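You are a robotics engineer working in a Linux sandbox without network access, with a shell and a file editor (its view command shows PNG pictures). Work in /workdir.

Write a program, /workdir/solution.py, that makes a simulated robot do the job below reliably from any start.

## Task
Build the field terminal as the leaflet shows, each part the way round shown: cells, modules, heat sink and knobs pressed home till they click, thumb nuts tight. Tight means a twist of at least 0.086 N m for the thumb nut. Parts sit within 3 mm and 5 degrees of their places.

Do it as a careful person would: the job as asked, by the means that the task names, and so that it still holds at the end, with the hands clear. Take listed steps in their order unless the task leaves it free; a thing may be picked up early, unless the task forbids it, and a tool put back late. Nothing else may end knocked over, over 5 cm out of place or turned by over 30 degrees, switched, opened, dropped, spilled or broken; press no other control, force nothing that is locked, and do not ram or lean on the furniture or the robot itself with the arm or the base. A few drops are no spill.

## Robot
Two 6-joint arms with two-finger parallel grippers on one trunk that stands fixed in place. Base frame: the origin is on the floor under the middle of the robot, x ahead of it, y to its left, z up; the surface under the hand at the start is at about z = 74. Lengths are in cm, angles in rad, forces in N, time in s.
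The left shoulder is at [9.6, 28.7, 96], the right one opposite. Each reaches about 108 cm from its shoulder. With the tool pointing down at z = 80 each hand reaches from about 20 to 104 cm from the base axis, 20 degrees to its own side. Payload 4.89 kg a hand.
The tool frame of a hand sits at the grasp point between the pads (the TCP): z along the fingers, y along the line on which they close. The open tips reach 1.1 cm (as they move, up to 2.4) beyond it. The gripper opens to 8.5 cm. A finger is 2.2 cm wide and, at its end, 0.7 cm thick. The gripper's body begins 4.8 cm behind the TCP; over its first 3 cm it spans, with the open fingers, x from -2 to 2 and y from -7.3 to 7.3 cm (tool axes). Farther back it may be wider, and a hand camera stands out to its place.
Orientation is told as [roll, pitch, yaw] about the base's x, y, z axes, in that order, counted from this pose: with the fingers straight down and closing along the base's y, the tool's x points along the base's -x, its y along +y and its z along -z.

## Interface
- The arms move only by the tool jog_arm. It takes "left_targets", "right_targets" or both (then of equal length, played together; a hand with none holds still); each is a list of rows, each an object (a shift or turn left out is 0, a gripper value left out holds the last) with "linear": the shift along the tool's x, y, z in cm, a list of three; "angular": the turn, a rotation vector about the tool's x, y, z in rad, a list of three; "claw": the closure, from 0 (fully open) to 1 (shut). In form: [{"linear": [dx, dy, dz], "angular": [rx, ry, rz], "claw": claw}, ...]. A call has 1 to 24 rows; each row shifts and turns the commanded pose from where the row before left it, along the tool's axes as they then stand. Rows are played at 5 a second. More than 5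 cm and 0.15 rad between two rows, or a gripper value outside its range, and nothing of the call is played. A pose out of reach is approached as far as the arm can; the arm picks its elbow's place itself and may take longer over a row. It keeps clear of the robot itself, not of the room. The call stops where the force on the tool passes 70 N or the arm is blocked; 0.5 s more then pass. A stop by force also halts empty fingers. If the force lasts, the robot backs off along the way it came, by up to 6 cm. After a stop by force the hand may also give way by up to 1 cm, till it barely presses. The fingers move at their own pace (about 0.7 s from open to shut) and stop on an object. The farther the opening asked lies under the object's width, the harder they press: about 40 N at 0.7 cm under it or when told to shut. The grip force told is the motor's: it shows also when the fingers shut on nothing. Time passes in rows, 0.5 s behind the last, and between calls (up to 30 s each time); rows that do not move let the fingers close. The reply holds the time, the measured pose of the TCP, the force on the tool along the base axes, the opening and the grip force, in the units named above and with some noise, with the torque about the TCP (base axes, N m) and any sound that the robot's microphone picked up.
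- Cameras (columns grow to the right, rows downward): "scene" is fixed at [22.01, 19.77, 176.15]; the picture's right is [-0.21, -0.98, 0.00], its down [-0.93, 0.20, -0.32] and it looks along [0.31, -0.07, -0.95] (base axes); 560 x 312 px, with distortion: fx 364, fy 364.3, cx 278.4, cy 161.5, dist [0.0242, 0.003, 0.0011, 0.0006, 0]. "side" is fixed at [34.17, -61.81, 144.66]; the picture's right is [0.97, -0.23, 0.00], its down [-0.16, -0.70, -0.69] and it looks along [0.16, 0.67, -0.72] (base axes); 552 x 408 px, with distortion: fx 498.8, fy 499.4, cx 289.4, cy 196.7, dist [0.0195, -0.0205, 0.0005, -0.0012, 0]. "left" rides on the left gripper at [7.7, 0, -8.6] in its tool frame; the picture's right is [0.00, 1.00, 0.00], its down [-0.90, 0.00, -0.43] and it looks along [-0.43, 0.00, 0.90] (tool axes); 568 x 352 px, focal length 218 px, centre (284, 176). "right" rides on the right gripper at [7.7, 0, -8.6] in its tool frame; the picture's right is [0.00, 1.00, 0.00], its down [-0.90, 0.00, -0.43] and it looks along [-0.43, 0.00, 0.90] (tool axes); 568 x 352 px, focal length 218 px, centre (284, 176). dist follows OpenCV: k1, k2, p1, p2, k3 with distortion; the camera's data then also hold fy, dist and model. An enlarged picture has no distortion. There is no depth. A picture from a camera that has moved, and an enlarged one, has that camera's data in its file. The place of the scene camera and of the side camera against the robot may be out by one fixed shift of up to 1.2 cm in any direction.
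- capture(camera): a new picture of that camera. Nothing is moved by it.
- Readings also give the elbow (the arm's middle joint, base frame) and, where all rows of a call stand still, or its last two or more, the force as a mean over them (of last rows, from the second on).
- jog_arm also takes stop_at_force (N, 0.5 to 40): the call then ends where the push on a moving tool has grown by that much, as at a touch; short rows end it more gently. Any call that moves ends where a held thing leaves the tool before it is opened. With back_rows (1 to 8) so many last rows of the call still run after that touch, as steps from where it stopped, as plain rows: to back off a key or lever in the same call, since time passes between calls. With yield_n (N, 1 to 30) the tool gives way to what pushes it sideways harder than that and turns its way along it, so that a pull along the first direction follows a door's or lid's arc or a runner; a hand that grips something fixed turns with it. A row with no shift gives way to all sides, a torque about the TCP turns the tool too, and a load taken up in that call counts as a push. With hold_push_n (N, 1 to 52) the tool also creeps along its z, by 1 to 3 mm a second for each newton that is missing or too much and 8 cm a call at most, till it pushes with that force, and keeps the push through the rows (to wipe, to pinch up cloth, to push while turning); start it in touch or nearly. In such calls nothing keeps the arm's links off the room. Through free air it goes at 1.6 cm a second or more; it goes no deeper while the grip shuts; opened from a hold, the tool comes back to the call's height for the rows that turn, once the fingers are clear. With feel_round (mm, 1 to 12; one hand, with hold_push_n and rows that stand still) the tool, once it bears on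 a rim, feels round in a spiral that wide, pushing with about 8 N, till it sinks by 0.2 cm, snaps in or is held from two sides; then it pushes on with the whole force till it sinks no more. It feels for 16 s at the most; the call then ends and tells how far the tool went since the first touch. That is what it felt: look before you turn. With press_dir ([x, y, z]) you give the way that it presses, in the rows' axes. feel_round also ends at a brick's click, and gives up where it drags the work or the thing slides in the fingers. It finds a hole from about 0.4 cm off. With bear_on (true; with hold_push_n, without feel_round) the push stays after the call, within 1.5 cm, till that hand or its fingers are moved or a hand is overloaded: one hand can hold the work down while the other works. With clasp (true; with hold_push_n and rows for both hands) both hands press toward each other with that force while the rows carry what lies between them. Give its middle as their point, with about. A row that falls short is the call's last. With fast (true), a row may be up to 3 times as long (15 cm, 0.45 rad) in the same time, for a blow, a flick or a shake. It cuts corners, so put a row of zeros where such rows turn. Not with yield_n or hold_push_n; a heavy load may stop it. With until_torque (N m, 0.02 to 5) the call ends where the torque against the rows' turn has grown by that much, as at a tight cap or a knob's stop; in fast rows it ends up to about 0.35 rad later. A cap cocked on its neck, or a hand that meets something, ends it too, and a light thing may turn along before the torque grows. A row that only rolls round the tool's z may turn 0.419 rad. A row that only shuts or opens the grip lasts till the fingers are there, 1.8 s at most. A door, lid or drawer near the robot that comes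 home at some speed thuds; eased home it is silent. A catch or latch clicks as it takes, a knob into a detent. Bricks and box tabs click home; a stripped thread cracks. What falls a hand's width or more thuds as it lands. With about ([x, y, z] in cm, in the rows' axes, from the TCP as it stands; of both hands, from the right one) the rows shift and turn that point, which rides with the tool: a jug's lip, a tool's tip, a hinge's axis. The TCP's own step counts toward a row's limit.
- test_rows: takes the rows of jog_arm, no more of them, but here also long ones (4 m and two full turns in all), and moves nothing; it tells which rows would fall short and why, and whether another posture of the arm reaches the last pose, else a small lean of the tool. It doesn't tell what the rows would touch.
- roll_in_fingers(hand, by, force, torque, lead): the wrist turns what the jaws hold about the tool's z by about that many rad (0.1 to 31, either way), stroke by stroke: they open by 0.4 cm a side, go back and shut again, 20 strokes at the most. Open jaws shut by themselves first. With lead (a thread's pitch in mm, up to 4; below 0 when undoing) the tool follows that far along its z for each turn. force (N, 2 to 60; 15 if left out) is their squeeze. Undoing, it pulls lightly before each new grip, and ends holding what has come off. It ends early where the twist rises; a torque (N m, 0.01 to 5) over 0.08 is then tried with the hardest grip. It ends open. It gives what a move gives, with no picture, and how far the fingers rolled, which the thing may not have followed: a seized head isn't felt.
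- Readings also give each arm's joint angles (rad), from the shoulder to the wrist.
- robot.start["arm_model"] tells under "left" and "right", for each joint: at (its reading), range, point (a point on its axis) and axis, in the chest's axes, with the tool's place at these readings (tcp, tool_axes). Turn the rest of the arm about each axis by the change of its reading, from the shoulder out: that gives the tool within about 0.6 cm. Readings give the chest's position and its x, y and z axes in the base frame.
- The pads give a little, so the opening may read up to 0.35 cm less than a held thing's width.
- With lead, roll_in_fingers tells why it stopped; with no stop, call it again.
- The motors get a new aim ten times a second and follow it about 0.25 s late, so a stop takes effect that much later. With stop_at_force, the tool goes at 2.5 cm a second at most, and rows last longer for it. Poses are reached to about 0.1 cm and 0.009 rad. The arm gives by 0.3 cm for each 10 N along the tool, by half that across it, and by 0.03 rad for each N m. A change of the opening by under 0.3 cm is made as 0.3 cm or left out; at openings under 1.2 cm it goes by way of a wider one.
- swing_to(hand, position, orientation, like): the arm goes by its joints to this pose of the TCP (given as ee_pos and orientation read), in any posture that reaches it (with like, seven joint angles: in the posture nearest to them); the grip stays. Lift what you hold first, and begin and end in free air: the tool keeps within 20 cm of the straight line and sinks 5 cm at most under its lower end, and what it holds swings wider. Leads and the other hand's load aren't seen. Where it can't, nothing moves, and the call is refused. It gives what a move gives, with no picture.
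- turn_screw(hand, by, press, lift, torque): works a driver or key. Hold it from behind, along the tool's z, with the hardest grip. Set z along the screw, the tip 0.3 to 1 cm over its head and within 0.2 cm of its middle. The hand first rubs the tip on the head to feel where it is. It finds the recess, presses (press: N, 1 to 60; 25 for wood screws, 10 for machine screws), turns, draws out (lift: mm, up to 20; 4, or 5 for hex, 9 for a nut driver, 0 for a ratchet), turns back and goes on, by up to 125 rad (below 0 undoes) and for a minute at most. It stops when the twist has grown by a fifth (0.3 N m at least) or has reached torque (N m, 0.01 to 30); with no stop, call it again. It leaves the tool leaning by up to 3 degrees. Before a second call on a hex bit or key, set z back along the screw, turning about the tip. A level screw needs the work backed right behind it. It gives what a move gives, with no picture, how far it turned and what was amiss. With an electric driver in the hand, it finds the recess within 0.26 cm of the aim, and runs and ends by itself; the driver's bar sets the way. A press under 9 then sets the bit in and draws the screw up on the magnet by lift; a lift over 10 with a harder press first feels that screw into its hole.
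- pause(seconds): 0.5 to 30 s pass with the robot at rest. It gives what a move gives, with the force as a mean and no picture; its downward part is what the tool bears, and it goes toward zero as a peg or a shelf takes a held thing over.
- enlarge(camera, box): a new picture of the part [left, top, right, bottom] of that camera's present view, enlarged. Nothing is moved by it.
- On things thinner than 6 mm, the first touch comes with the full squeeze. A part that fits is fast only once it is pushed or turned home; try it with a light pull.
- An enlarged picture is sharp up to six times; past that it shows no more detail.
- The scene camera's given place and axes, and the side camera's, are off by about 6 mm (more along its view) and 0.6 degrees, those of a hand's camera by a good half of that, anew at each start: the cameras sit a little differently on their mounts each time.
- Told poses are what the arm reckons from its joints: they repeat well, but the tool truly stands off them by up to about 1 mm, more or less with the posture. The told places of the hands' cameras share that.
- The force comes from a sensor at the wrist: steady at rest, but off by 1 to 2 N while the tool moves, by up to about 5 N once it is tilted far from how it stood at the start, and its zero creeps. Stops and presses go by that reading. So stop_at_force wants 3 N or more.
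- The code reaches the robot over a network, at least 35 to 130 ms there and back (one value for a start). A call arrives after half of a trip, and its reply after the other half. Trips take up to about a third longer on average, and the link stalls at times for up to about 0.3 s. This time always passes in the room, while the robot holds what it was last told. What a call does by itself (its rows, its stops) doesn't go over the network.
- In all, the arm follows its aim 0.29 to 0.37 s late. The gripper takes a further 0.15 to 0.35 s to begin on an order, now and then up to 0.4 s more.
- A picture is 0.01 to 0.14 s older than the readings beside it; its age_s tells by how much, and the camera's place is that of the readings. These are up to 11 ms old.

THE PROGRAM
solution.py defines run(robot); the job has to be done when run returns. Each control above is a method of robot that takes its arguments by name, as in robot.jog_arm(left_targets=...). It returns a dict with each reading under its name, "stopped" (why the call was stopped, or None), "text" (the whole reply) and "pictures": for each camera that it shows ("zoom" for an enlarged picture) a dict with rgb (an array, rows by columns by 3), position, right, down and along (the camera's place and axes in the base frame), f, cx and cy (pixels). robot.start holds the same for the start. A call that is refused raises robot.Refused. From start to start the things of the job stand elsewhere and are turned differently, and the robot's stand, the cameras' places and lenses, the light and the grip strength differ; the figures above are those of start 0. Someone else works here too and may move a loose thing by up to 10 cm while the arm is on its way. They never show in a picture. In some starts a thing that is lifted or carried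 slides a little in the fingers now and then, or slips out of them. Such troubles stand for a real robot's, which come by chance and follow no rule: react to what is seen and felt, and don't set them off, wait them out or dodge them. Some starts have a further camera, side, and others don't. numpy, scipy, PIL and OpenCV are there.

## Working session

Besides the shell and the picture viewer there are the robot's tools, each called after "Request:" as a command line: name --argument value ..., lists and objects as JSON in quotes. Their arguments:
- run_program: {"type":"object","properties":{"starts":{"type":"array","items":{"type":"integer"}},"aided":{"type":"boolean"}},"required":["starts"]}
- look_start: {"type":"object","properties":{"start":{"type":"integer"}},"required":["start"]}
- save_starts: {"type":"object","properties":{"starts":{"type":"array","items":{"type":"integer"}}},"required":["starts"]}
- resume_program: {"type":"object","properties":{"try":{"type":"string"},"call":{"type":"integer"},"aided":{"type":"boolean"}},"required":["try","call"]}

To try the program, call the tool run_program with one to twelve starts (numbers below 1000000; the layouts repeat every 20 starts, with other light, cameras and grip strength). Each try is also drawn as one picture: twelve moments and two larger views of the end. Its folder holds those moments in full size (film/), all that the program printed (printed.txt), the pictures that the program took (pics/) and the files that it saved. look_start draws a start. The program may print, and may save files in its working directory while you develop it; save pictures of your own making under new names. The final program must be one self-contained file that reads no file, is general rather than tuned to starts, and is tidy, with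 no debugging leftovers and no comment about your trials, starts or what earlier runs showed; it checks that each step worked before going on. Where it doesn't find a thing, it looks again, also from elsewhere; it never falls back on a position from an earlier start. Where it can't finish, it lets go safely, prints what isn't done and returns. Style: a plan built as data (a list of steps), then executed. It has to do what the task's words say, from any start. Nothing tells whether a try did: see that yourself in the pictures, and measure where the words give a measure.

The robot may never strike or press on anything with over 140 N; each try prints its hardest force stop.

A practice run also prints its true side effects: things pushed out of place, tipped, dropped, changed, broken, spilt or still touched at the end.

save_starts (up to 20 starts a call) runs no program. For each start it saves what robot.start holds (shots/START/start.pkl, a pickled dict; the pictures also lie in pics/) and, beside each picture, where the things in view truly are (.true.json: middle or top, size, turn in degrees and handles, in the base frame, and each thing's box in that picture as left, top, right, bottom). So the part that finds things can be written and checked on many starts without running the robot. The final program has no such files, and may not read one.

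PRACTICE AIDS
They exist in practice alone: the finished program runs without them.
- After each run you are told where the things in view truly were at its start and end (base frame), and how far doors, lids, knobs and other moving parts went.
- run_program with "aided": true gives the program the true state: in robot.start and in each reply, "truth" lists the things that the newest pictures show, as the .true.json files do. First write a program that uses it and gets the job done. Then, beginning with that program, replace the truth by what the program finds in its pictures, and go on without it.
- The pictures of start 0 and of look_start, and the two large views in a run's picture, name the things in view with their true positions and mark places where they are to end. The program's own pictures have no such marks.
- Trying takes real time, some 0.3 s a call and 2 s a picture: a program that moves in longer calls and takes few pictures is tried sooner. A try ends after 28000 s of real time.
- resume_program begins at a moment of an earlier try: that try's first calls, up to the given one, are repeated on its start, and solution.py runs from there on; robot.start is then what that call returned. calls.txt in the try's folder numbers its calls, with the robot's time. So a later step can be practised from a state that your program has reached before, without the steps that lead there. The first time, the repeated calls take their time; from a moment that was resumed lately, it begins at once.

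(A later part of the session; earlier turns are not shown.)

```bash
cd /workdir; ls; ls dev; wc -l dev/*.py solution.py; cat dev/build.sh; ls runs | tail -20
```

```text
dev
pics
runs
shots
solution.py
start0
base.py
build.sh
lib.py
old_param_models.py
p1_geom.py
p2_models.py
p3_see.py
p4_find.py
p4_room.py
p5_hand.py
p6_plan.py
p7_bench.py
p8_job.py
replay.py
sheet.py
tri.py
x_collect.py
x_collect2.py
x_collect3.py
x_drop.py
x_land.py
x_mech.py
x_rec.py
x_torque.py
    37 dev/base.py
   103 dev/lib.py
    80 dev/old_param_models.py
   200 dev/p1_geom.py
   121 dev/p2_models.py
   165 dev/p3_see.py
   208 dev/p4_find.py
    79 dev/p4_room.py
   155 dev/p5_hand.py
    79 dev/p6_plan.py
   114 dev/p7_bench.py
   596 dev/p8_job.py
    27 dev/replay.py
    16 dev/sheet.py
    34 dev/tri.py
    22 dev/x_collect.py
    22 dev/x_collect2.py
    13 dev/x_collect3.py
    30 dev/x_drop.py
    26 dev/x_land.py
   127 dev/x_mech.py
    31 dev/x_rec.py
    16 dev/x_torque.py
  1800 solution.py
  4101 total
#!/bin/bash
# usage: build.sh file... : joins the parts into solution.py
cd /workdir; : > solution.py
for f in "$@"; do cat $f >> solution.py; printf '\n\n' >> solution.py; done
python3 -c "import ast;ast.parse(open('solution.py').read())"
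008_start8
008_start9
009_start0
010_start18
010_start6
011_start6
012_start6
013_start6
014_start0
014_start1
014_start12
014_start14
014_start15
014_start17
014_start3
014_start8
015_start15
015_start2
015_start6
015_start8
```

```bash
cd /workdir; cat dev/p1_geom.py dev/p2_models.py
```

```text
from collections import Counter
from dataclasses import dataclass, replace
from itertools import chain, product

import cv2
import numpy as np
from scipy import ndimage
from scipy.spatial import cKDTree
from scipy.spatial.transform import Rotation

# ----------------------------------------------------------------------------
# Poses: 4 x 4 matrices, lengths in cm
# ----------------------------------------------------------------------------

TABLE, TURN = 74.0, 2 * np.pi
BENCH = np.array([170.0, 170.0, 163.0])
DOWN = np.diag([-1.0, 1.0, -1.0, 1.0])


def shift(x=0.0, y=0.0, z=0.0):
    pose = np.eye(4)
    pose[:3, 3] = x, y, z
    return pose


def turn(x=0.0, y=0.0, z=0.0):
    pose = np.eye(4)
    pose[:3, :3] = cv2.Rodrigues(np.array([x, y, z], float))[0]
    return pose


def twist(six):
    return shift(*six[:3]) @ turn(*six[3:])


def inv(pose):
    out = np.eye(4)
    out[:3, :3] = pose[:3, :3].T
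    out[:3, 3] = -pose[:3, :3].T @ pose[:3, 3]
    return out


def apply(pose, points):
    return np.asarray(points, float) @ pose[:3, :3].T + pose[:3, 3]


def rotvec(pose):
    return Rotation.from_matrix(pose[:3, :3]).as_rotvec()


def heading(pose):
    return np.arctan2(pose[1, 0], pose[0, 0])


def wrap(angle, period=2 * np.pi):
    return (angle + period / 2) % period - period / 2


def tilt(pose):
    return np.arccos(np.clip(pose[2, 2], -1, 1))


def distance(a, b):
    return np.linalg.norm((a - b)[:3, 3])


def on_table(x, y, yaw, lift=0.0):
    return shift(x, y, TABLE + lift) @ turn(z=yaw)


def unit(v):
    return v / np.maximum(np.linalg.norm(v, axis=-1, keepdims=True), 1e-9)


# ----------------------------------------------------------------------------
# Shapes: every thing is a list of coloured convex prisms
# ----------------------------------------------------------------------------

class Prism:
    """A convex solid between two polygons. A shiny one has no steady brightness; one without a
    colour only hides what lies behind it. `traced` and `foot` tell which edges are looked for."""

    def __init__(self, lower, upper, colour=None, shiny=False, traced=True, foot=False):
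        n = len(lower)
        self.corners = np.vstack([lower, upper])
        self.colour = np.array(colour if colour is not None else (np.nan,) * 3, float)
        self.shiny, self.traced, self.foot = shiny, traced and colour is not None, foot
        self.middle, self.caps = self.corners.mean(0), np.array([lower.mean(0), upper.mean(0)])
        self.radius = np.linalg.norm(self.corners - self.middle, axis=1).max()
        i = np.arange(n)
        j = (i + 1) % n
        cap = np.cross(lower[1] - lower[0], lower[2] - lower[1])
        normals = unit(np.vstack([np.cross(lower[j] - lower, upper - lower), cap, cap]))
        anchors = np.vstack([lower, lower[0], upper[0]])
        self.normals = normals * np.sign(((anchors - self.middle) * normals).sum(1))[:, None]
        self.offsets = (self.normals * anchors).sum(1)
        self.edges = np.vstack([np.c_[i, j, i, i * 0 + n], np.c_[i + n, j + n, i, i * 0 + n + 1],
                                np.c_[j, j + n, i, j]])
        self.level = np.repeat([0, 1, 2], n)

    def moved(self, pose):
        n = len(self.corners) // 2
        corners = apply(pose, self.corners)
        colour = None if np.isnan(self.colour[0]) else self.colour
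        return Prism(corners[:n], corners[n:], colour, self.shiny, self.traced, self.foot)


def prism(outline, z0, z1, colour=None, top=None, **more):
    top = outline if top is None else top
    return Prism(np.c_[outline, np.full(len(outline), z0)], np.c_[top, np.full(len(top), z1)], colour, **more)


def rectangle(x, y, w, d, bevel=0.0):
    w, d = w / 2, d / 2
    if not bevel:
        return np.array([(w, -d), (w, d), (-w, d), (-w, -d)]) + (x, y)
    half = [(w, bevel - d), (w, d - bevel), (w - bevel, d), (bevel - w, d)]
    return np.vstack([half, -np.array(half)]) + (x, y)


def circle(x, y, diameter, n=32):
    angles = np.arange(n) * 2 * np.pi / n
    radius = diameter / (1 + np.cos(np.pi / n))
    return np.c_[x + radius * np.cos(angles), y + radius * np.sin(angles)]


def box(x, y, w, d, z0, z1, colour=None, **more):
    return prism(rectangle(x, y, w, d), z0, z1, colour, **more)


def disc(x, y, diameter, z0, z1, colour=None, top=None, n=32, **more):
    return prism(circle(x, y, diameter, n), z0, z1, colour, circle(x, y, top or diameter, n), **more)


def wall(outer, inner, z0, z1, colour, **more):
    n = len(outer)
    return [prism(np.array([outer[i], outer[(i + 1) % n], inner[(i + 1) % n], inner[i]]), z0, z1, colour, **more)
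            for i in range(n)]


def frame(x, y, w, d, thick, z0, z1, colour, **more):
    return wall(rectangle(x, y, w, d), rectangle(x, y, w - 2 * thick, d - 2 * thick), z0, z1, colour, **more)


def cast(scene, origin, rays):
    """First hits of unit rays in a scene of (prisms, pose): distance, colour, shininess and owner."""
    n = len(rays)
    far, colour = np.full(n, np.inf), np.tile(BENCH, (n, 1))
    shiny, owner = np.zeros(n, bool), np.full(n, -1)
    for index, (solids, pose) in enumerate(scene):
        eye, local = apply(inv(pose), origin), rays @ pose[:3, :3]
        for solid in solids:
            to = solid.middle - eye
            near = np.flatnonzero(to @ to - (local @ to) ** 2 < solid.radius ** 2)
            if not len(near):
                continue
            slope = local[near] @ solid.normals.T
            t = (solid.offsets - solid.normals @ eye) / np.where(np.abs(slope) < 1e-9, 1e-9, slope)
            entries = np.where(slope <= -1e-9, t, 0.0)
            enter = entries.max(1)
            leave = np.where(slope > -1e-9, t, np.inf).min(1)
            hit = (enter < leave) & (enter < far[near])
            near = near[hit]
            light = 0.65 + 0.35 * np.maximum(solid.normals[entries[hit].argmax(1)] @ pose[2, :3], 0)
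            colour[near] = light[:, None] * solid.colour
            far[near], shiny[near], owner[near] = enter[hit], solid.shiny, index
    return far, colour, shiny, owner


def solid_gap(points, solids):
    """About how far the points lie from the nearest of the solids."""
    normals, offsets = np.vstack([s.normals for s in solids]), np.concatenate([s.offsets for s in solids])
    firsts = np.cumsum([0] + [len(s.offsets) for s in solids[:-1]])
    return np.maximum.reduceat(points @ normals.T - offsets, firsts, axis=-1).min(-1)


def outline_points(solids, eye, spacing):
    """Points along the outlines of the solids as seen from the eye, with the direction
    of each edge and the direction across it that leads off the solid."""
    starts, ends, middles = [], [], []
    for solid in solids:
        if solid.traced:
            front = solid.normals @ eye > solid.offsets
            outline = front[solid.edges[:, 2]] != front[solid.edges[:, 3]]
            crease = ~outline & np.r_[front[-2:], False][solid.level]
            chosen = (crease | outline) & (solid.foot | (solid.level > 0))
            edges = solid.edges[chosen]
            starts.append(solid.corners[edges[:, 0]])
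            ends.append(solid.corners[edges[:, 1]])
            middles.append(np.where(crease[chosen, None], solid.caps[solid.level[chosen] % 2], solid.middle))
    starts, ends, middles = np.vstack(starts), np.vstack(ends), np.vstack(middles)
    lengths = np.linalg.norm(ends - starts, axis=1)
    counts = np.where(lengths > 0.06, np.maximum(np.round(lengths / spacing), 1), 0).astype(int)
    which = np.repeat(np.arange(len(counts)), counts)
    share = (np.arange(len(which)) - (np.cumsum(counts) - counts)[which] + 0.5) / counts[which]
    points = starts[which] + (ends - starts)[which] * share[:, None]
    along = unit((ends - starts)[which])
    across = unit(np.cross(along, points - eye))
    across *= np.sign((across * (points - middles[which])).sum(1))[:, None]
    return points, along, across
GREEN, LEAF, BOARD, CREAM = (45, 80, 45), (60, 100, 58), (35, 42, 38), (185, 175, 155)
BLACK, SLATE, STEEL, WHITE = (42, 42, 43), (100, 104, 112), (160, 160, 160), (220, 215, 205)
YELLOW, BLUE, NAVY, ORANGE = (200, 165, 40), (65, 120, 195), (38, 70, 125), (225, 120, 40)
BRASS, COPPER, RED, CRIMSON = (190, 135, 45), (175, 110, 45), (175, 40, 38), (125, 28, 30)
CORNERS = [(1, 1), (-1, -1), (-1, 1), (1, -1)]

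# The case's own frame: x to the right and y to the back as the leaflet shows it, z up from the bench.
FLOOR, RIM, STUD_TOP, SHAFT_TOP, PLATE_THICK = 0.57, 3.47, 4.98, 5.1, 0.65
STUDS = [(5.45 * a, 7.75 * b) for a, b in CORNERS]
SHAFTS = [(4.1, 0.0), (-4.1, 0.0)]


def pin(x, y, diameter, z0, z1):
    return [disc(x, y, diameter, z0, z1 - 0.15, STEEL, n=16, shiny=True),
            disc(x, y, diameter, z1 - 0.15, z1, STEEL, top=diameter - 0.2, n=16, shiny=True)]


def case_shape():
    solids = wall(rectangle(0, 0, 13.06, 17.46, 0.46), rectangle(0, 0, 12.56, 16.96, 0.31), 0.1, RIM, GREEN)
    solids += [box(0, 0, 12.4, 16.8, 0, FLOOR, BOARD, traced=False)]
    solids += frame(-2.3, 4.8, 3.48, 2.48, 0.2, FLOOR, 0.94, CREAM)
    solids += frame(2.8, 4.8, 1.88, 2.48, 0.2, FLOOR, 0.94, CREAM)
    solids += [box(-4.65, 4.8, 0.31, 2.6, FLOOR, 0.59, WHITE), box(2.8, 6.7, 1.81, 0.31, FLOOR, 0.59, YELLOW)]
    solids += wall(circle(0, 0.3, 3.09, 24), circle(0, 0.3, 2.7, 24), FLOOR, 1.07, SLATE)
    for y in (-3.1, -6.2):
        solids += [box(0, y, 6.72, 0.8, FLOOR, 0.66, CREAM)]
        solids += [box(3.5, y, 0.27, 2, FLOOR, 1.93, RED), box(-3.5, y, 0.27, 2, FLOOR, 1.93, BLACK)]
        solids += [box(2.4 * a, y + 1.105 * b, 0.78, 0.29, FLOOR, 1.62, CREAM) for a, b in CORNERS]
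    for y in (4.1, -4.1):
        for a, b in CORNERS:
            solids += [box(5.355 * a, y + 2.655 * b, 0.79, 0.79, FLOOR, 2.65, SLATE),
                       box(5.605 * a, y + 2.655 * b, 0.29, 0.79, 2.65, 3.15, SLATE),
                       box(5.355 * a, y + 2.905 * b, 0.79, 0.29, 2.65, 3.15, SLATE)]
    for x, y in STUDS:
        solids += [disc(x, y, 0.85, FLOOR, RIM, (120, 80, 25), n=6, traced=False)] + pin(x, y, 0.5, RIM, STUD_TOP)
    for x, y in SHAFTS:
        solids += [box(x, y, 1.17, 1.17, FLOOR, 1.34, STEEL, shiny=True)] + pin(x, y, 0.6, 1.34, SHAFT_TOP)
    return solids


def processor_shape():
    return [box(0, 0, 3, 2, 0, 0.38, BLACK, traced=False), box(0, 0, 4.21, 3.2, 0.38, 0.53, CRIMSON),
            box(-1.73, 0, 0.5, 2.6, 0.53, 0.92, WHITE), box(0.3, 0, 1.96, 1.96, 0.53, 0.72, STEEL, shiny=True),
            *frame(0.3, 0, 3.09, 3.09, 0.21, 0.53, 0.96, BLACK)]


def radio_shape():
    return [box(0, 0, 1.4, 2, 0, 0.38, BLACK, traced=False), box(0, 0, 2.41, 3.2, 0.38, 0.53, NAVY),
            box(0, 1.15, 1.8, 0.5, 0.53, 0.78, YELLOW), box(0, -0.45, 2.16, 2.04, 0.53, 1.03, STEEL, shiny=True)]


def sink_shape():
    grid = np.linspace(-1.155, 1.155, 6)
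    return [box(0, 0, 2.6, 2.6, 0, 0.25, COPPER, foot=True)] + [
        box(x, y, 0.3, 0.3, 0.25, 1.12, COPPER) for x in grid for y in grid]


def speaker_shape():
    return [disc(0, 0, 2.6, 0, 1.25, BLACK, foot=True), disc(0, 0, 2.12, 1.25, 1.3, STEEL, shiny=True)]


def cell_shape():
    solids = [disc(0, 0, 1.46, -3.275, -3.255, STEEL, shiny=True, foot=True),
              disc(0, 0, 1.6, -3.255, -3.17, BLUE, top=1.8, foot=True), disc(0, 0, 1.8, -3.17, 2.105, BLUE),
              disc(0, 0, 1.8, 2.105, 3.07, RED), disc(0, 0, 1.8, 3.07, 3.155, RED, top=1.6),
              disc(0, 0, 0.79, 3.155, 3.275, STEEL, shiny=True)]
    return [solid.moved(shift(z=0.91) @ turn(y=np.pi / 2)) for solid in solids]


def display_shape():
    return [box(0, 0, 10.8, 5.4, 0, 0.79, STEEL, shiny=True, traced=False), box(0, 0, 10.31, 4.9, 0.79, 0.8, BLACK)]


def keyboard_shape():
    keys = [box(x, y, 0.79, 0.85, 0.8, 1.08, WHITE) for x in np.arange(-4.5, 5) for y in (-0.55, 0.55, 1.65)]
    keys += [box(x, -1.65, 1.78, 0.85, 0.8, 1.08, WHITE) for x in (-4, 4)]
    return [box(0, 0, 10.8, 5.4, 0, 0.8, (55, 55, 56), foot=True), box(0, -1.65, 5.77, 0.85, 0.8, 1.08, ORANGE)] + keys


def plate_shape():
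    top = PLATE_THICK

    def strip(x0, x1, y0, y1):
        return box((x0 + x1) / 2, (y0 + y1) / 2, x1 - x0, y1 - y0, 0, top, LEAF, foot=True)

    def end(y, side):
        outline = [(6.53, y), (6.53, 8.27), (6.07, 8.73), (-6.07, 8.73), (-6.53, 8.27), (-6.53, y)]
        return prism(side * np.array(outline), 0, top, LEAF, foot=True)

    solids = [end(6.3, 1), end(6.47, -1), strip(-6.53, 6.53, -1.73, 1.9)]
    solids += [strip(4.9, 6.53, 1.9, 6.3), strip(-6.53, -4.9, 1.9, 6.3)]
    solids += [strip(5.07, 6.53, -6.47, -1.73), strip(-6.53, -5.07, -6.47, -1.73)]
    solids += [disc(x, y, 0.6, top, top + 0.005, (20, 25, 20), n=16) for x, y in STUDS]
    solids += [disc(x, y, 0.82, top, top + 0.005, (20, 25, 20), n=16) for x, y in SHAFTS]
    solids += [box(0.4 * i, 0.1, 0.16, 1.8, top, top + 0.005, (40, 45, 40)) for i in range(-3, 4)]
    return solids + [box(0, -8.13, 5.8, 0.52, top, top + 0.01, ORANGE)]


def nut_shape():
    return [disc(0, 0, 1.15, 0, 0.22, BRASS, foot=True), disc(0, 0, 1.56, 0.22, 1.07, BRASS, foot=True),
            disc(0, 0, 0.57, -0.005, 1.075, (60, 40, 15), n=16, foot=True)]


def knob_shape():
    return [disc(0, 0, 1.77, 0, 1.3, BLACK, foot=True), disc(0, 0, 1.77, 1.3, 1.39, BLACK, top=1.6)]


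def tip_reach(opening):
    """How far the fingertips stand beyond the TCP."""
    return 2.4 - 5.715 + np.sqrt(5.715 ** 2 - (opening / 2 - 0.55) ** 2)


def gripper_shape(opening):
    tip, y = tip_reach(opening), opening / 2
    solids = [box(0, 0, 4.4, 5.4, -16, -5.1)]
    for side in (-1, 1):
        solids += [box(0, side * (y + 0.38), 2.4, 0.86, tip - 3.9, tip + 0.1),
                   box(0, side * (y + 1.1), 1.9, 0.8, tip - 4.2, tip - 0.5),
                   box(0, side * (y + 1.7), 3.2, 3.7, tip - 6.2, tip - 3.7),
                   prism(rectangle(0, side * 3.9, 4.2, 7.2), -8.5, tip - 5, top=rectangle(0, side * (y + 1.7), 3.6, 3.7))]
    return solids
```

```bash
cd /workdir; cat dev/p3_see.py dev/p4_find.py
```

```text
# ----------------------------------------------------------------------------
# Pictures, and fitting shapes to the edges in them
# ----------------------------------------------------------------------------

class View:
    """One picture of a hand camera. `mount` corrects the camera's told place."""

    def __init__(self, picture, mount, clutter):
        self.rgb = picture['rgb']
        self.f, self.centre = picture['f'], np.array([picture['cx'], picture['cy']]) - 0.5
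        self.size = np.array(self.rgb.shape[1::-1])
        self.told = shift(*picture['position'])
        axes = np.c_[picture['right'], picture['down'], picture['along']]
        self.told[:3, :3] = Rotation.from_matrix(axes).as_matrix()
        self.mount, self.clutter = mount, list(clutter)
        self.blurs, self.tones, self.hidden = {}, None, None

    @property
    def pose(self):
        return self.told @ self.mount

    def pixels(self, points):
        return self.centre + self.f * points[..., :2] / np.maximum(points[..., 2:], 0.1)

    def project(self, points):
        return self.pixels(apply(inv(self.pose), points))

    def rays(self, pixels):
        flat = (np.asarray(pixels, float) - self.centre) / self.f
        return unit(np.c_[flat, np.ones(len(flat))]) @ self.pose[:3, :3].T

    def at_height(self, pixels, z):
        rays = self.rays(pixels)
        return self.pose[:3, 3] + rays * (z - self.pose[2, 3]) / np.minimum(rays[:, 2:], -1e-3)

    def inside(self, pixels, margin=0):
        return ((pixels >= margin) & (pixels <= self.size - 1 - margin)).all(-1)

    def shown(self, pixels):
        """Whether these pixels lie in the picture and not behind the hand."""
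        if self.hidden is None:
            self.hidden = np.zeros(self.rgb.shape[:2], np.uint8)
            for solids, pose in self.clutter:
                for solid in solids:
                    corners = self.project(apply(pose, solid.corners)).clip(-9999, 9999).astype(np.int32)
                    cv2.fillConvexPoly(self.hidden, cv2.convexHull(corners), 1)
        column, row = np.moveaxis(np.clip(pixels + 0.5, 0, self.size - 1).astype(int), -1, 0)
        return self.inside(pixels) & (self.hidden[row, column] == 0)

    def sample(self, pixels, blur=0.7):
        blur = round(blur * 2) / 2 + 0.2
        if blur not in self.blurs:
            self.blurs[blur] = cv2.GaussianBlur(self.rgb.astype(np.float32), (0, 0), blur)
        return lookup(self.blurs[blur], pixels)


def lookup(image, pixels):
    flat = np.asarray(pixels, np.float32).reshape(-1, 2)
    grid = np.zeros((len(flat) // 1024 + 1, 1024, 2), np.float32)
    grid.reshape(-1, 2)[:len(flat)] = flat
    values = cv2.remap(image, grid, None, cv2.INTER_LINEAR, borderMode=cv2.BORDER_REPLICATE)
    return values.reshape(len(grid) * 1024, -1)[:len(flat)].reshape(*pixels.shape[:-1], -1)


class Edges:
    """The edges of a shape that a view should show, with the change of colour across each."""

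    def __init__(self, view, solids, pose, spacing, around=()):
        origin = view.pose[:3, 3]
        points, along, across = outline_points(solids, apply(inv(pose), origin), spacing)
        keep = view.inside(view.project(apply(pose, points)), 3)
        points, along, across = points[keep], along[keep], across[keep]
        scene = [(solids, pose)] + list(around) + view.clutter
        sides = apply(pose, np.vstack([points - 0.03 * across, points + 0.03 * across])) - origin
        far, colour, shiny, owner = (a.reshape(2, len(points), *a.shape[1:]) for a in cast(scene, origin, unit(sides)))
        distance = np.linalg.norm(sides[:len(points)], axis=1)
        change = colour[1] - colour[0]
        keep = (owner[0] == 0) & (np.abs(far[0] - distance) < 0.6) & (far[1] > distance - 0.05)
        keep &= np.nan_to_num(np.linalg.norm(change, axis=1)) > 30
        self.view, self.points, self.along, self.across = view, points[keep], along[keep], across[keep]
        self.change, self.shiny = unit(change[keep]), shiny.any(0)[keep]

    def lay(self, to_camera):
        """Pixels, unit normals in the picture and pixels per cm."""
        points = apply(to_camera, self.points)
        pixels = self.view.pixels(points)
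        along = unit(self.view.pixels(apply(to_camera, self.points + 0.01 * self.along)) - pixels)
        normals = np.c_[-along[:, 1], along[:, 0]]
        across = self.view.pixels(apply(to_camera, self.points + 0.01 * self.across)) - pixels
        return pixels, normals * np.sign((normals * across).sum(1))[:, None], self.view.f / points[:, 2]

    def strength(self, steps):
        """How well steps of colour (edges along the first axis) suit the edges."""
        signed = np.einsum('n...c,nc->n...', steps, self.change)
        shiny = self.shiny.reshape(-1, *[1] * (signed.ndim - 1))
        return np.where(shiny, np.linalg.norm(steps, axis=-1), signed)

    def search(self, to_camera, reach):
        """Looks across each edge, up to `reach` cm, for the step of colour that suits it."""
        pixels, self.normals, self.scale = self.lay(to_camera)
        stride = np.maximum(reach * self.scale / 12, 0.25)
        offsets = stride[:, None] * np.arange(-14, 15)
        line = pixels[:, None] + offsets[..., None] * self.normals[:, None]
        side = self.normals[:, None, ::-1] * (1, -1) * np.maximum(stride, 1.0)[:, None, None]
        blur = max(0.5, 0.7 * np.median(stride))
        profile = sum(self.view.sample(line + k * side, blur) for k in (-1, 0, 1)) / 3
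        steps = (profile[:, 2:] - profile[:, :-2]) * np.maximum(1.0 / stride, 1.0)[:, None, None]
        strength = self.strength(steps)
        inner = strength[:, 1:-1]
        peaks = (inner >= strength[:, :-2]) & (inner > strength[:, 2:]) & (inner > 6)
        merit = peaks * np.sqrt(np.maximum(inner, 0)) * np.exp(-0.5 * (np.arange(-12, 13) / 8) ** 2)
        best, rows = merit.argmax(1), np.arange(len(pixels))
        a, b, c = (strength[rows, best + k] for k in range(3))
        offset = (best - 12 + 0.5 * (a - c) / np.minimum(a - 2 * b + c, -1e-6)) * stride
        self.found = pixels + offset[:, None] * self.normals
        self.weight = peaks.any(1) * np.clip(b / 30, 0, 1) * self.view.inside(self.found, 2)

    def misses(self, to_camera):
        pixels = self.view.pixels(apply(to_camera, self.points))
        return ((pixels - self.found) * self.normals).sum(1) / self.scale


def solve(groups, place, x, prior, spread, reaches):
    """Adjusts the parameters x till the edges lie on those of the pictures. `place(x, view)` gives the
    shape's pose before the camera. Returns x and the share of the edges that were met. Blur and gloss
    make a thing look a little fatter or thinner, which is allowed for by one more parameter."""
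    groups = [g for g in groups if len(g.points)]
    if not groups:
        return x, 0.0
    x, prior, spread = np.r_[x, 0], np.r_[prior, 0], np.r_[spread, 0.015]

    def misses(x):
        return np.concatenate([g.misses(place(x[:-1], g.view)) for g in groups]) + x[-1]

    for reach in reaches:
        for g in groups:
            g.search(place(x[:-1], g.view), reach)
        weight = np.concatenate([g.weight for g in groups])
        noise = np.hypot(0.4 / np.concatenate([g.scale for g in groups]), 0.012)
        base = misses(x)
        slopes = np.array([misses(x + step) - base for step in 1e-4 * np.eye(len(x))]).T / 1e-4
        step = np.zeros(len(x))
        for width in np.linspace(0.8, 0.25, 6) * reach:
            miss = base + slopes @ step
            trust = weight / (1 + (miss / np.maximum(width, 1.5 * noise)) ** 2) ** 2 / (3 * noise) ** 2
            normal = slopes.T @ (slopes * trust[:, None]) + np.diag(spread ** -2.0)
            step -= np.linalg.solve(normal, slopes.T @ (trust * miss) + (x + step - prior) / spread ** 2)
        x = x + step
    return x[:-1], float(np.mean((weight > 0.2) / (1 + (misses(x) / (2 * noise + 0.02)) ** 4)))


def fit(views, solids, pose, spread, rounds, spacing, around=()):
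    """The pose near the given one at which the solids suit the views, and the share of edges met.
    `spread` tells how far it may be off: along and about its own axes, through its middle."""
    middle = shift(*np.mean([solid.middle for solid in solids], axis=0))
    x = np.zeros(6)

    def placed(x):
        return pose @ middle @ twist(x) @ inv(middle)

    for reaches in rounds:
        groups = [Edges(view, solids, placed(x), spacing, around) for view in views]
        x, share = solve(groups, lambda x, view: inv(view.pose) @ placed(x), x, np.zeros(6),
                         np.maximum(spread, 1e-4), reaches)
    return placed(x), share
# ----------------------------------------------------------------------------
# Finding things by their colours
# ----------------------------------------------------------------------------

def tones(rgb):
    """Redness, yellowness and the log of the brightness."""
    r, g, b = np.moveaxis(np.asarray(rgb, np.float32), -1, 0)
    total = r + g + b + 60
    return np.stack([(r - g) / total, (g - b) / total, np.log(total)], -1)


def balanced(view):
    """The picture's tones, with the light and the colour cast set by the bare bench."""
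    if view.tones is None:
        image = cv2.GaussianBlur(view.rgb.astype(np.float32), (0, 0), 0.8)
        raw = tones(image)
        smooth = np.abs(raw[..., 2] - cv2.blur(raw[..., 2], (9, 9))) < 0.015
        plain = smooth & (np.abs(raw[..., :2]).max(-1) < 0.06)
        if plain.sum() < 500:
            plain = np.ones_like(plain)
        plain &= raw[..., 2] > np.percentile(raw[..., 2][plain], 90) - 0.35
        view.tones = tones(image * BENCH / np.median(image[plain], axis=0))
    return view.tones


def blobs(view, hue):
    """Middles (pixels) and areas (square cm on the bench) of the patches of one hue."""
    image = balanced(view)
    red, yellow, light = np.moveaxis(image, -1, 0)
    if hue == 'any':
        ground = cv2.medianBlur((light * 35).clip(0, 255).astype(np.uint8), 81) / 35
        mask = (np.hypot(red, yellow) > 0.04) | (np.abs(light - ground + 0.06) > 0.22)
    else:
        mask = {'warm': (yellow > 0.045) & (red + yellow > 0.08) & (red > -0.15 * yellow),
                'blue': red + yellow < -0.12,
                'red': (red > 0.11) & (yellow < 0.045),
                'dark': (light < 5.75) & (np.abs(red) < 0.04) & (np.abs(yellow) < 0.04)}[hue]
    mask = mask.astype(np.uint8)
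    if hue != 'dark':
        mask = cv2.morphologyEx(mask, cv2.MORPH_CLOSE, np.ones((5, 5), np.uint8))
    found = []
    for contour in cv2.findContours(mask, cv2.RETR_LIST, cv2.CHAIN_APPROX_SIMPLE)[0]:
        if len(contour) >= 4:
            hull = cv2.convexHull(contour)[:, 0].astype(float)
            flat = view.at_height(hull, TABLE + 1)[:, :2].astype(np.float32)
            found.append((np.array(cv2.minAreaRect(contour)[0]), cv2.contourArea(flat)))
    return found


PROBES = 32


class Look:
    """What a shape looks like from above, as coloured probe points on it and in a ring round it.
    It looks the same after a turn by `period`, which is 0 for a round one."""

    def __init__(self, solids, period, glare):
        corners = np.vstack([solid.corners for solid in solids])
        low, high = corners.min(0), corners.max(0)
        self.glare, self.radius = glare, np.linalg.norm(corners[:, :2], axis=1).max()
        self.bounds = np.array(list(product(*zip(low, high))))
        self.step = min(0.6, 0.15 * self.radius + 0.05)
        self.swing = min(0.26, 0.8 / self.radius) if period else 0.0
        self.yaws = np.arange(0, period, self.swing) if period else np.zeros(1)
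        pitch = 0.07 if self.radius < 4 else 0.11
        x, y = np.meshgrid(np.arange(low[0] - 1.2, high[0] + 1.2, pitch), np.arange(low[1] - 1.2, high[1] + 1.2, pitch))
        origin = np.array([0.0, 0.0, 500.0])
        rays = unit(np.c_[x.ravel(), y.ravel(), np.full(x.size, high[2])] - origin)
        far, colour, shiny, owner = cast([(solids, np.eye(4))], origin, rays)
        gap = cv2.distanceTransform((owner < 0).reshape(x.shape).astype(np.uint8), cv2.DIST_L2, 3).ravel() * pitch
        points = origin + rays * np.where(owner < 0, 500 - high[2] / 2, far)[:, None]
        used = (owner == 0) | (np.abs(gap - 0.8) < 0.2)
        groups = np.unique(colour.round(), axis=0, return_inverse=True)[1].ravel()
        members = [np.flatnonzero((groups == group) & used) for group in range(groups.max() + 1)]
        members = [m for m in members if len(m) > 0.01 * (owner == 0).sum()]
        chosen = np.concatenate([np.random.default_rng(0).choice(m, PROBES, replace=len(m) < PROBES) for m in members])
        self.weights = np.array([len(m) ** 0.25 for m in members])
        self.weights /= self.weights.sum()
        soft = cv2.GaussianBlur(colour.reshape(*x.shape, 3), (0, 0), 0.08 / pitch).reshape(-1, 3)
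        self.points, self.tones, self.ring = points[chosen], tones(soft[chosen]), owner[chosen] < 0
        self.inward = np.flatnonzero(~self.ring)[cKDTree(self.points[~self.ring]).query(self.points[self.ring])[1]]
        self.vivid = np.hypot(*self.tones[:, :2].T)
        self.hue = unit(self.tones[:, :2] + 1e-6)
        self.leeway = np.where(shiny[chosen], 0.7, np.where(self.vivid > 0.1, 0.6, 0.35))

    def likeness(self, view, places, anywhere=False):
        """For each place (x, y, yaw, height): 1 where the picture shows just these colours, down to 0.
        The ring has to show the bare bench or, for a thing that may lie anywhere, any other colour."""
        x, y, yaw, lift = (places[:, k, None] for k in range(4))
        u, v, w = self.points.T
        pixels = view.project(np.stack([x + u * np.cos(yaw) - v * np.sin(yaw), y + u * np.sin(yaw) + v * np.cos(yaw),
                                        TABLE + lift + w], -1))
        seen = lookup(balanced(view), pixels)
        red, yellow, light = np.moveaxis(seen, -1, 0)
        along, across = red * self.hue[:, 0] + yellow * self.hue[:, 1], yellow * self.hue[:, 0] - red * self.hue[:, 1]
        pale = along - np.clip(along, (0.55 - 0.5 * self.glare) * self.vivid, 1.4 * self.vivid)
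        miss = (pale / (0.025 + 0.1 * self.vivid)) ** 2 + (across / (0.03 + 0.25 * self.vivid)) ** 2
        lighter = light - self.tones[:, 2]
        alike = np.exp(-0.5 * (miss + (lighter / (self.leeway + self.glare * (lighter > 0))) ** 2))
        if anywhere:
            contrast = (seen[:, self.ring] - seen[:, self.inward]) / (0.04, 0.04, 0.25)
            alike[:, self.ring] = 1 - np.exp(-0.5 * (contrast ** 2).sum(-1))
        alike = np.where(view.shown(pixels), alike, 0.3).reshape(len(places), -1, PROBES).mean(2)
        return np.exp(np.log(0.95 * alike + 0.05) @ self.weights)

    def scores(self, views, places, anywhere=False):
        parts = np.array_split(places, len(places) // 1000 + 1)
        return np.concatenate([np.mean([self.likeness(view, part, anywhere) for view in views], axis=0) for part in parts])

    def search(self, views, places, anywhere=False):
        """The likeness of the best of these places, improved in ever finer steps, and that place."""
        around = np.array(list(product((0, -1, 1), (0, -1, 1), (0, -1, 1), (0, -1, 1) if anywhere else (0,))))
        results = []
        for best in places[np.argsort(-self.scores(views, places, anywhere))[:1 if anywhere else 3]]:
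            for share in (0.7, 0.7, 0.4, 0.4, 0.2, 0.2):
                tried = best + share * around * (self.step, self.step, self.swing, 0.5)
                scores = self.scores(views, tried, anywhere)
                best = tried[scores.argmax()]
            results.append((scores.max(), best))
        return max(results, key=lambda result: result[0])


def spread_places(middle, reach, step, yaws, lift=0.0, anchor=(0.0, 0.0)):
    """Places (x, y, yaw, height) that put the anchor of a shape on a grid round the middle."""
    grid = np.arange(-round(reach / step), round(reach / step) + 1) * step
    x, y, yaw = (a.ravel() for a in np.meshgrid(middle[0] + grid, middle[1] + grid, yaws))
    return np.c_[x - anchor[0] * np.cos(yaw) + anchor[1] * np.sin(yaw),
                 y - anchor[0] * np.sin(yaw) - anchor[1] * np.cos(yaw), yaw, np.full(len(x), lift)]


def peaks(scores, places, apart, count):
    """Indices of the best places that lie some way apart."""
    scores, found = np.array(scores, float), []
    while len(found) < count and scores.max(initial=0) > 0:
        found.append(scores.argmax())
        scores[np.linalg.norm(places[:, :2] - places[found[-1], :2], axis=1) < apart] = 0
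    return found


@dataclass(eq=False)
class Spot:
    """A place where a thing seems to lie. At a `sure` one it lies upright, as things do before they are handled."""
    kind: 'Kind'
    pose: np.ndarray
    score: float
    sure: bool = False


class Kind:
    """A sort of thing. Its `marks` are patches of colour to find it by: hue, least and greatest area, the patch's
    place on it and how far off that may seem. After a fall it may have tipped over by `tumbles` quarter turns."""

    def __init__(self, name, solids, period, marks, tumbles=(), lift=0.0, glare=0.0):
        self.name, self.solids, self.period, self.marks, self.lift = name, solids, period, marks, lift
        self.look = Look(solids, period, glare)
        self.middle, self.large = self.look.bounds.mean(0), self.look.radius > 5
        self.looks = {0: self.look}
        for tumble in tumbles:
            lying = [solid.moved(inv(self.ground(tumble))) for solid in solids]
            self.looks[tumble] = Look(lying, TURN if tumble % 2 else period, glare)

    def ground(self, tumble):
        """The frame, in the thing's own, of what it rests on when it has tipped over so far."""
        depth = self.look.bounds[:, 0].max() if tumble % 2 else self.middle[2]
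        return shift(z=self.middle[2]) @ turn(y=tumble * TURN / 4) @ shift(z=-depth)

    def corners(self, pose, pad=0.0):
        return apply(pose, self.look.bounds + pad * np.sign(self.look.bounds - self.middle))

    def sightings(self, stations, hidden=lambda view, point: False):
        """Where sets of neighbouring views seem to show this kind upright on the bench, the likeliest first."""
        look, scores, places = self.look, [], []
        for views, (hue, least, most, anchor, reach) in product(stations, self.marks):
            for pixel, area in blobs(views[0], hue):
                seed = views[0].at_height([pixel], TABLE + self.lift + anchor[2])[0]
                if least <= area <= most and not hidden(views[0], seed):
                    places.append(look.search(views[:1], spread_places(seed, reach, look.step, look.yaws, self.lift, anchor))[1])
                    scores.append(look.scores(views, places[-1][None])[0])
        return [Spot(self, on_table(*places[i]), scores[i]) for i in peaks(scores, np.array(places), max(1.4, 0.6 * look.radius), 12)]

    def strays(self, views, site, reach):
        """Where views from several sides seem to show this kind lying anyhow, on anything, near the site."""
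        eye, found = views[0].pose[:3, 3], []
        for tumble, look in self.looks.items():
            places = np.vstack([spread_places(site, reach, 1.4 * look.step, look.yaws, lift) for lift in (0.5, 3.5)])
            for i in peaks(look.scores(views[:1], places, True), places, max(1.0, 0.4 * look.radius), 10):
                x, y, yaw, lift = look.search(views[:1], places[i:i + 1], True)[1]
                lifts = np.arange(0, 5.6, 0.3)
                nearer = (lifts - lift) / (eye[2] - TABLE - self.middle[2] - lift)
                ray = np.c_[x + nearer * (eye[0] - x), y + nearer * (eye[1] - y), yaw + 0 * lifts, lifts]
                score, place = look.search(views, ray, True)
                found.append(Spot(self, on_table(*place) @ inv(self.ground(tumble)), score))
        return sorted(found, key=lambda spot: -spot.score)


CASE = Kind('case', case_shape(), TURN, [('red', 0.15, 4, (3.5, -3.1, 1.7), 0.6), ('warm', 0.2, 1.2, (2.8, 6.7, 0.6), 0.6)])
CELL = Kind('cell', cell_shape(), TURN, [('blue', 4, 18, (-0.55, 0, 0.9), 0.6)])
PROCESSOR = Kind('processor module', processor_shape(), TURN,
                 [('red', 4, 20, (0, 0, 0.5), 0.9), ('any', 8, 26, (0, 0, 0.5), 0.5)], [2], glare=0.5)
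RADIO = Kind('radio module', radio_shape(), TURN,
             [('warm', 0.3, 2.5, (0, 1.12, 0.8), 0.3), ('any', 3, 16, (0, 0, 0.5), 0.7)], [2], glare=0.3)
SINK = Kind('heat sink', sink_shape(), TURN / 4, [('warm', 2.5, 15, (0, 0, 0.7), 0.3)], [1, 2])
SPEAKER = Kind('speaker', speaker_shape(), 0, [('dark', 3, 12, (0, 0, 0.7), 0.5), ('any', 4, 14, (0, 0, 0.7), 0.5)], [1, 2])
DISPLAY = Kind('display', display_shape(), TURN / 2, [('dark', 20, 75, (0, 0, 0.8), 1.8), ('any', 45, 90, (0, 0, 0.8), 0.6)])
KEYBOARD = Kind('keyboard', keyboard_shape(), TURN, [('warm', 2.5, 9, (0, -1.65, 1.0), 0.6)])
PLATE = Kind('face plate', plate_shape(), TURN, [('warm', 1.2, 6, (0, -8.13, 0.65), 0.6)], lift=1.2)
KNOB = Kind('knob', knob_shape(), 0, [('dark', 1.5, 7, (0, 0, 0.7), 0.4), ('any', 2, 8, (0, 0, 0.7), 0.4)], [1, 2])
NUT = Kind('thumb nut', nut_shape(), 0, [('warm', 1.0, 5, (0, 0, 0.6), 0.4), ('any', 1, 6, (0, 0, 0.6), 0.4)], [1, 2])
```

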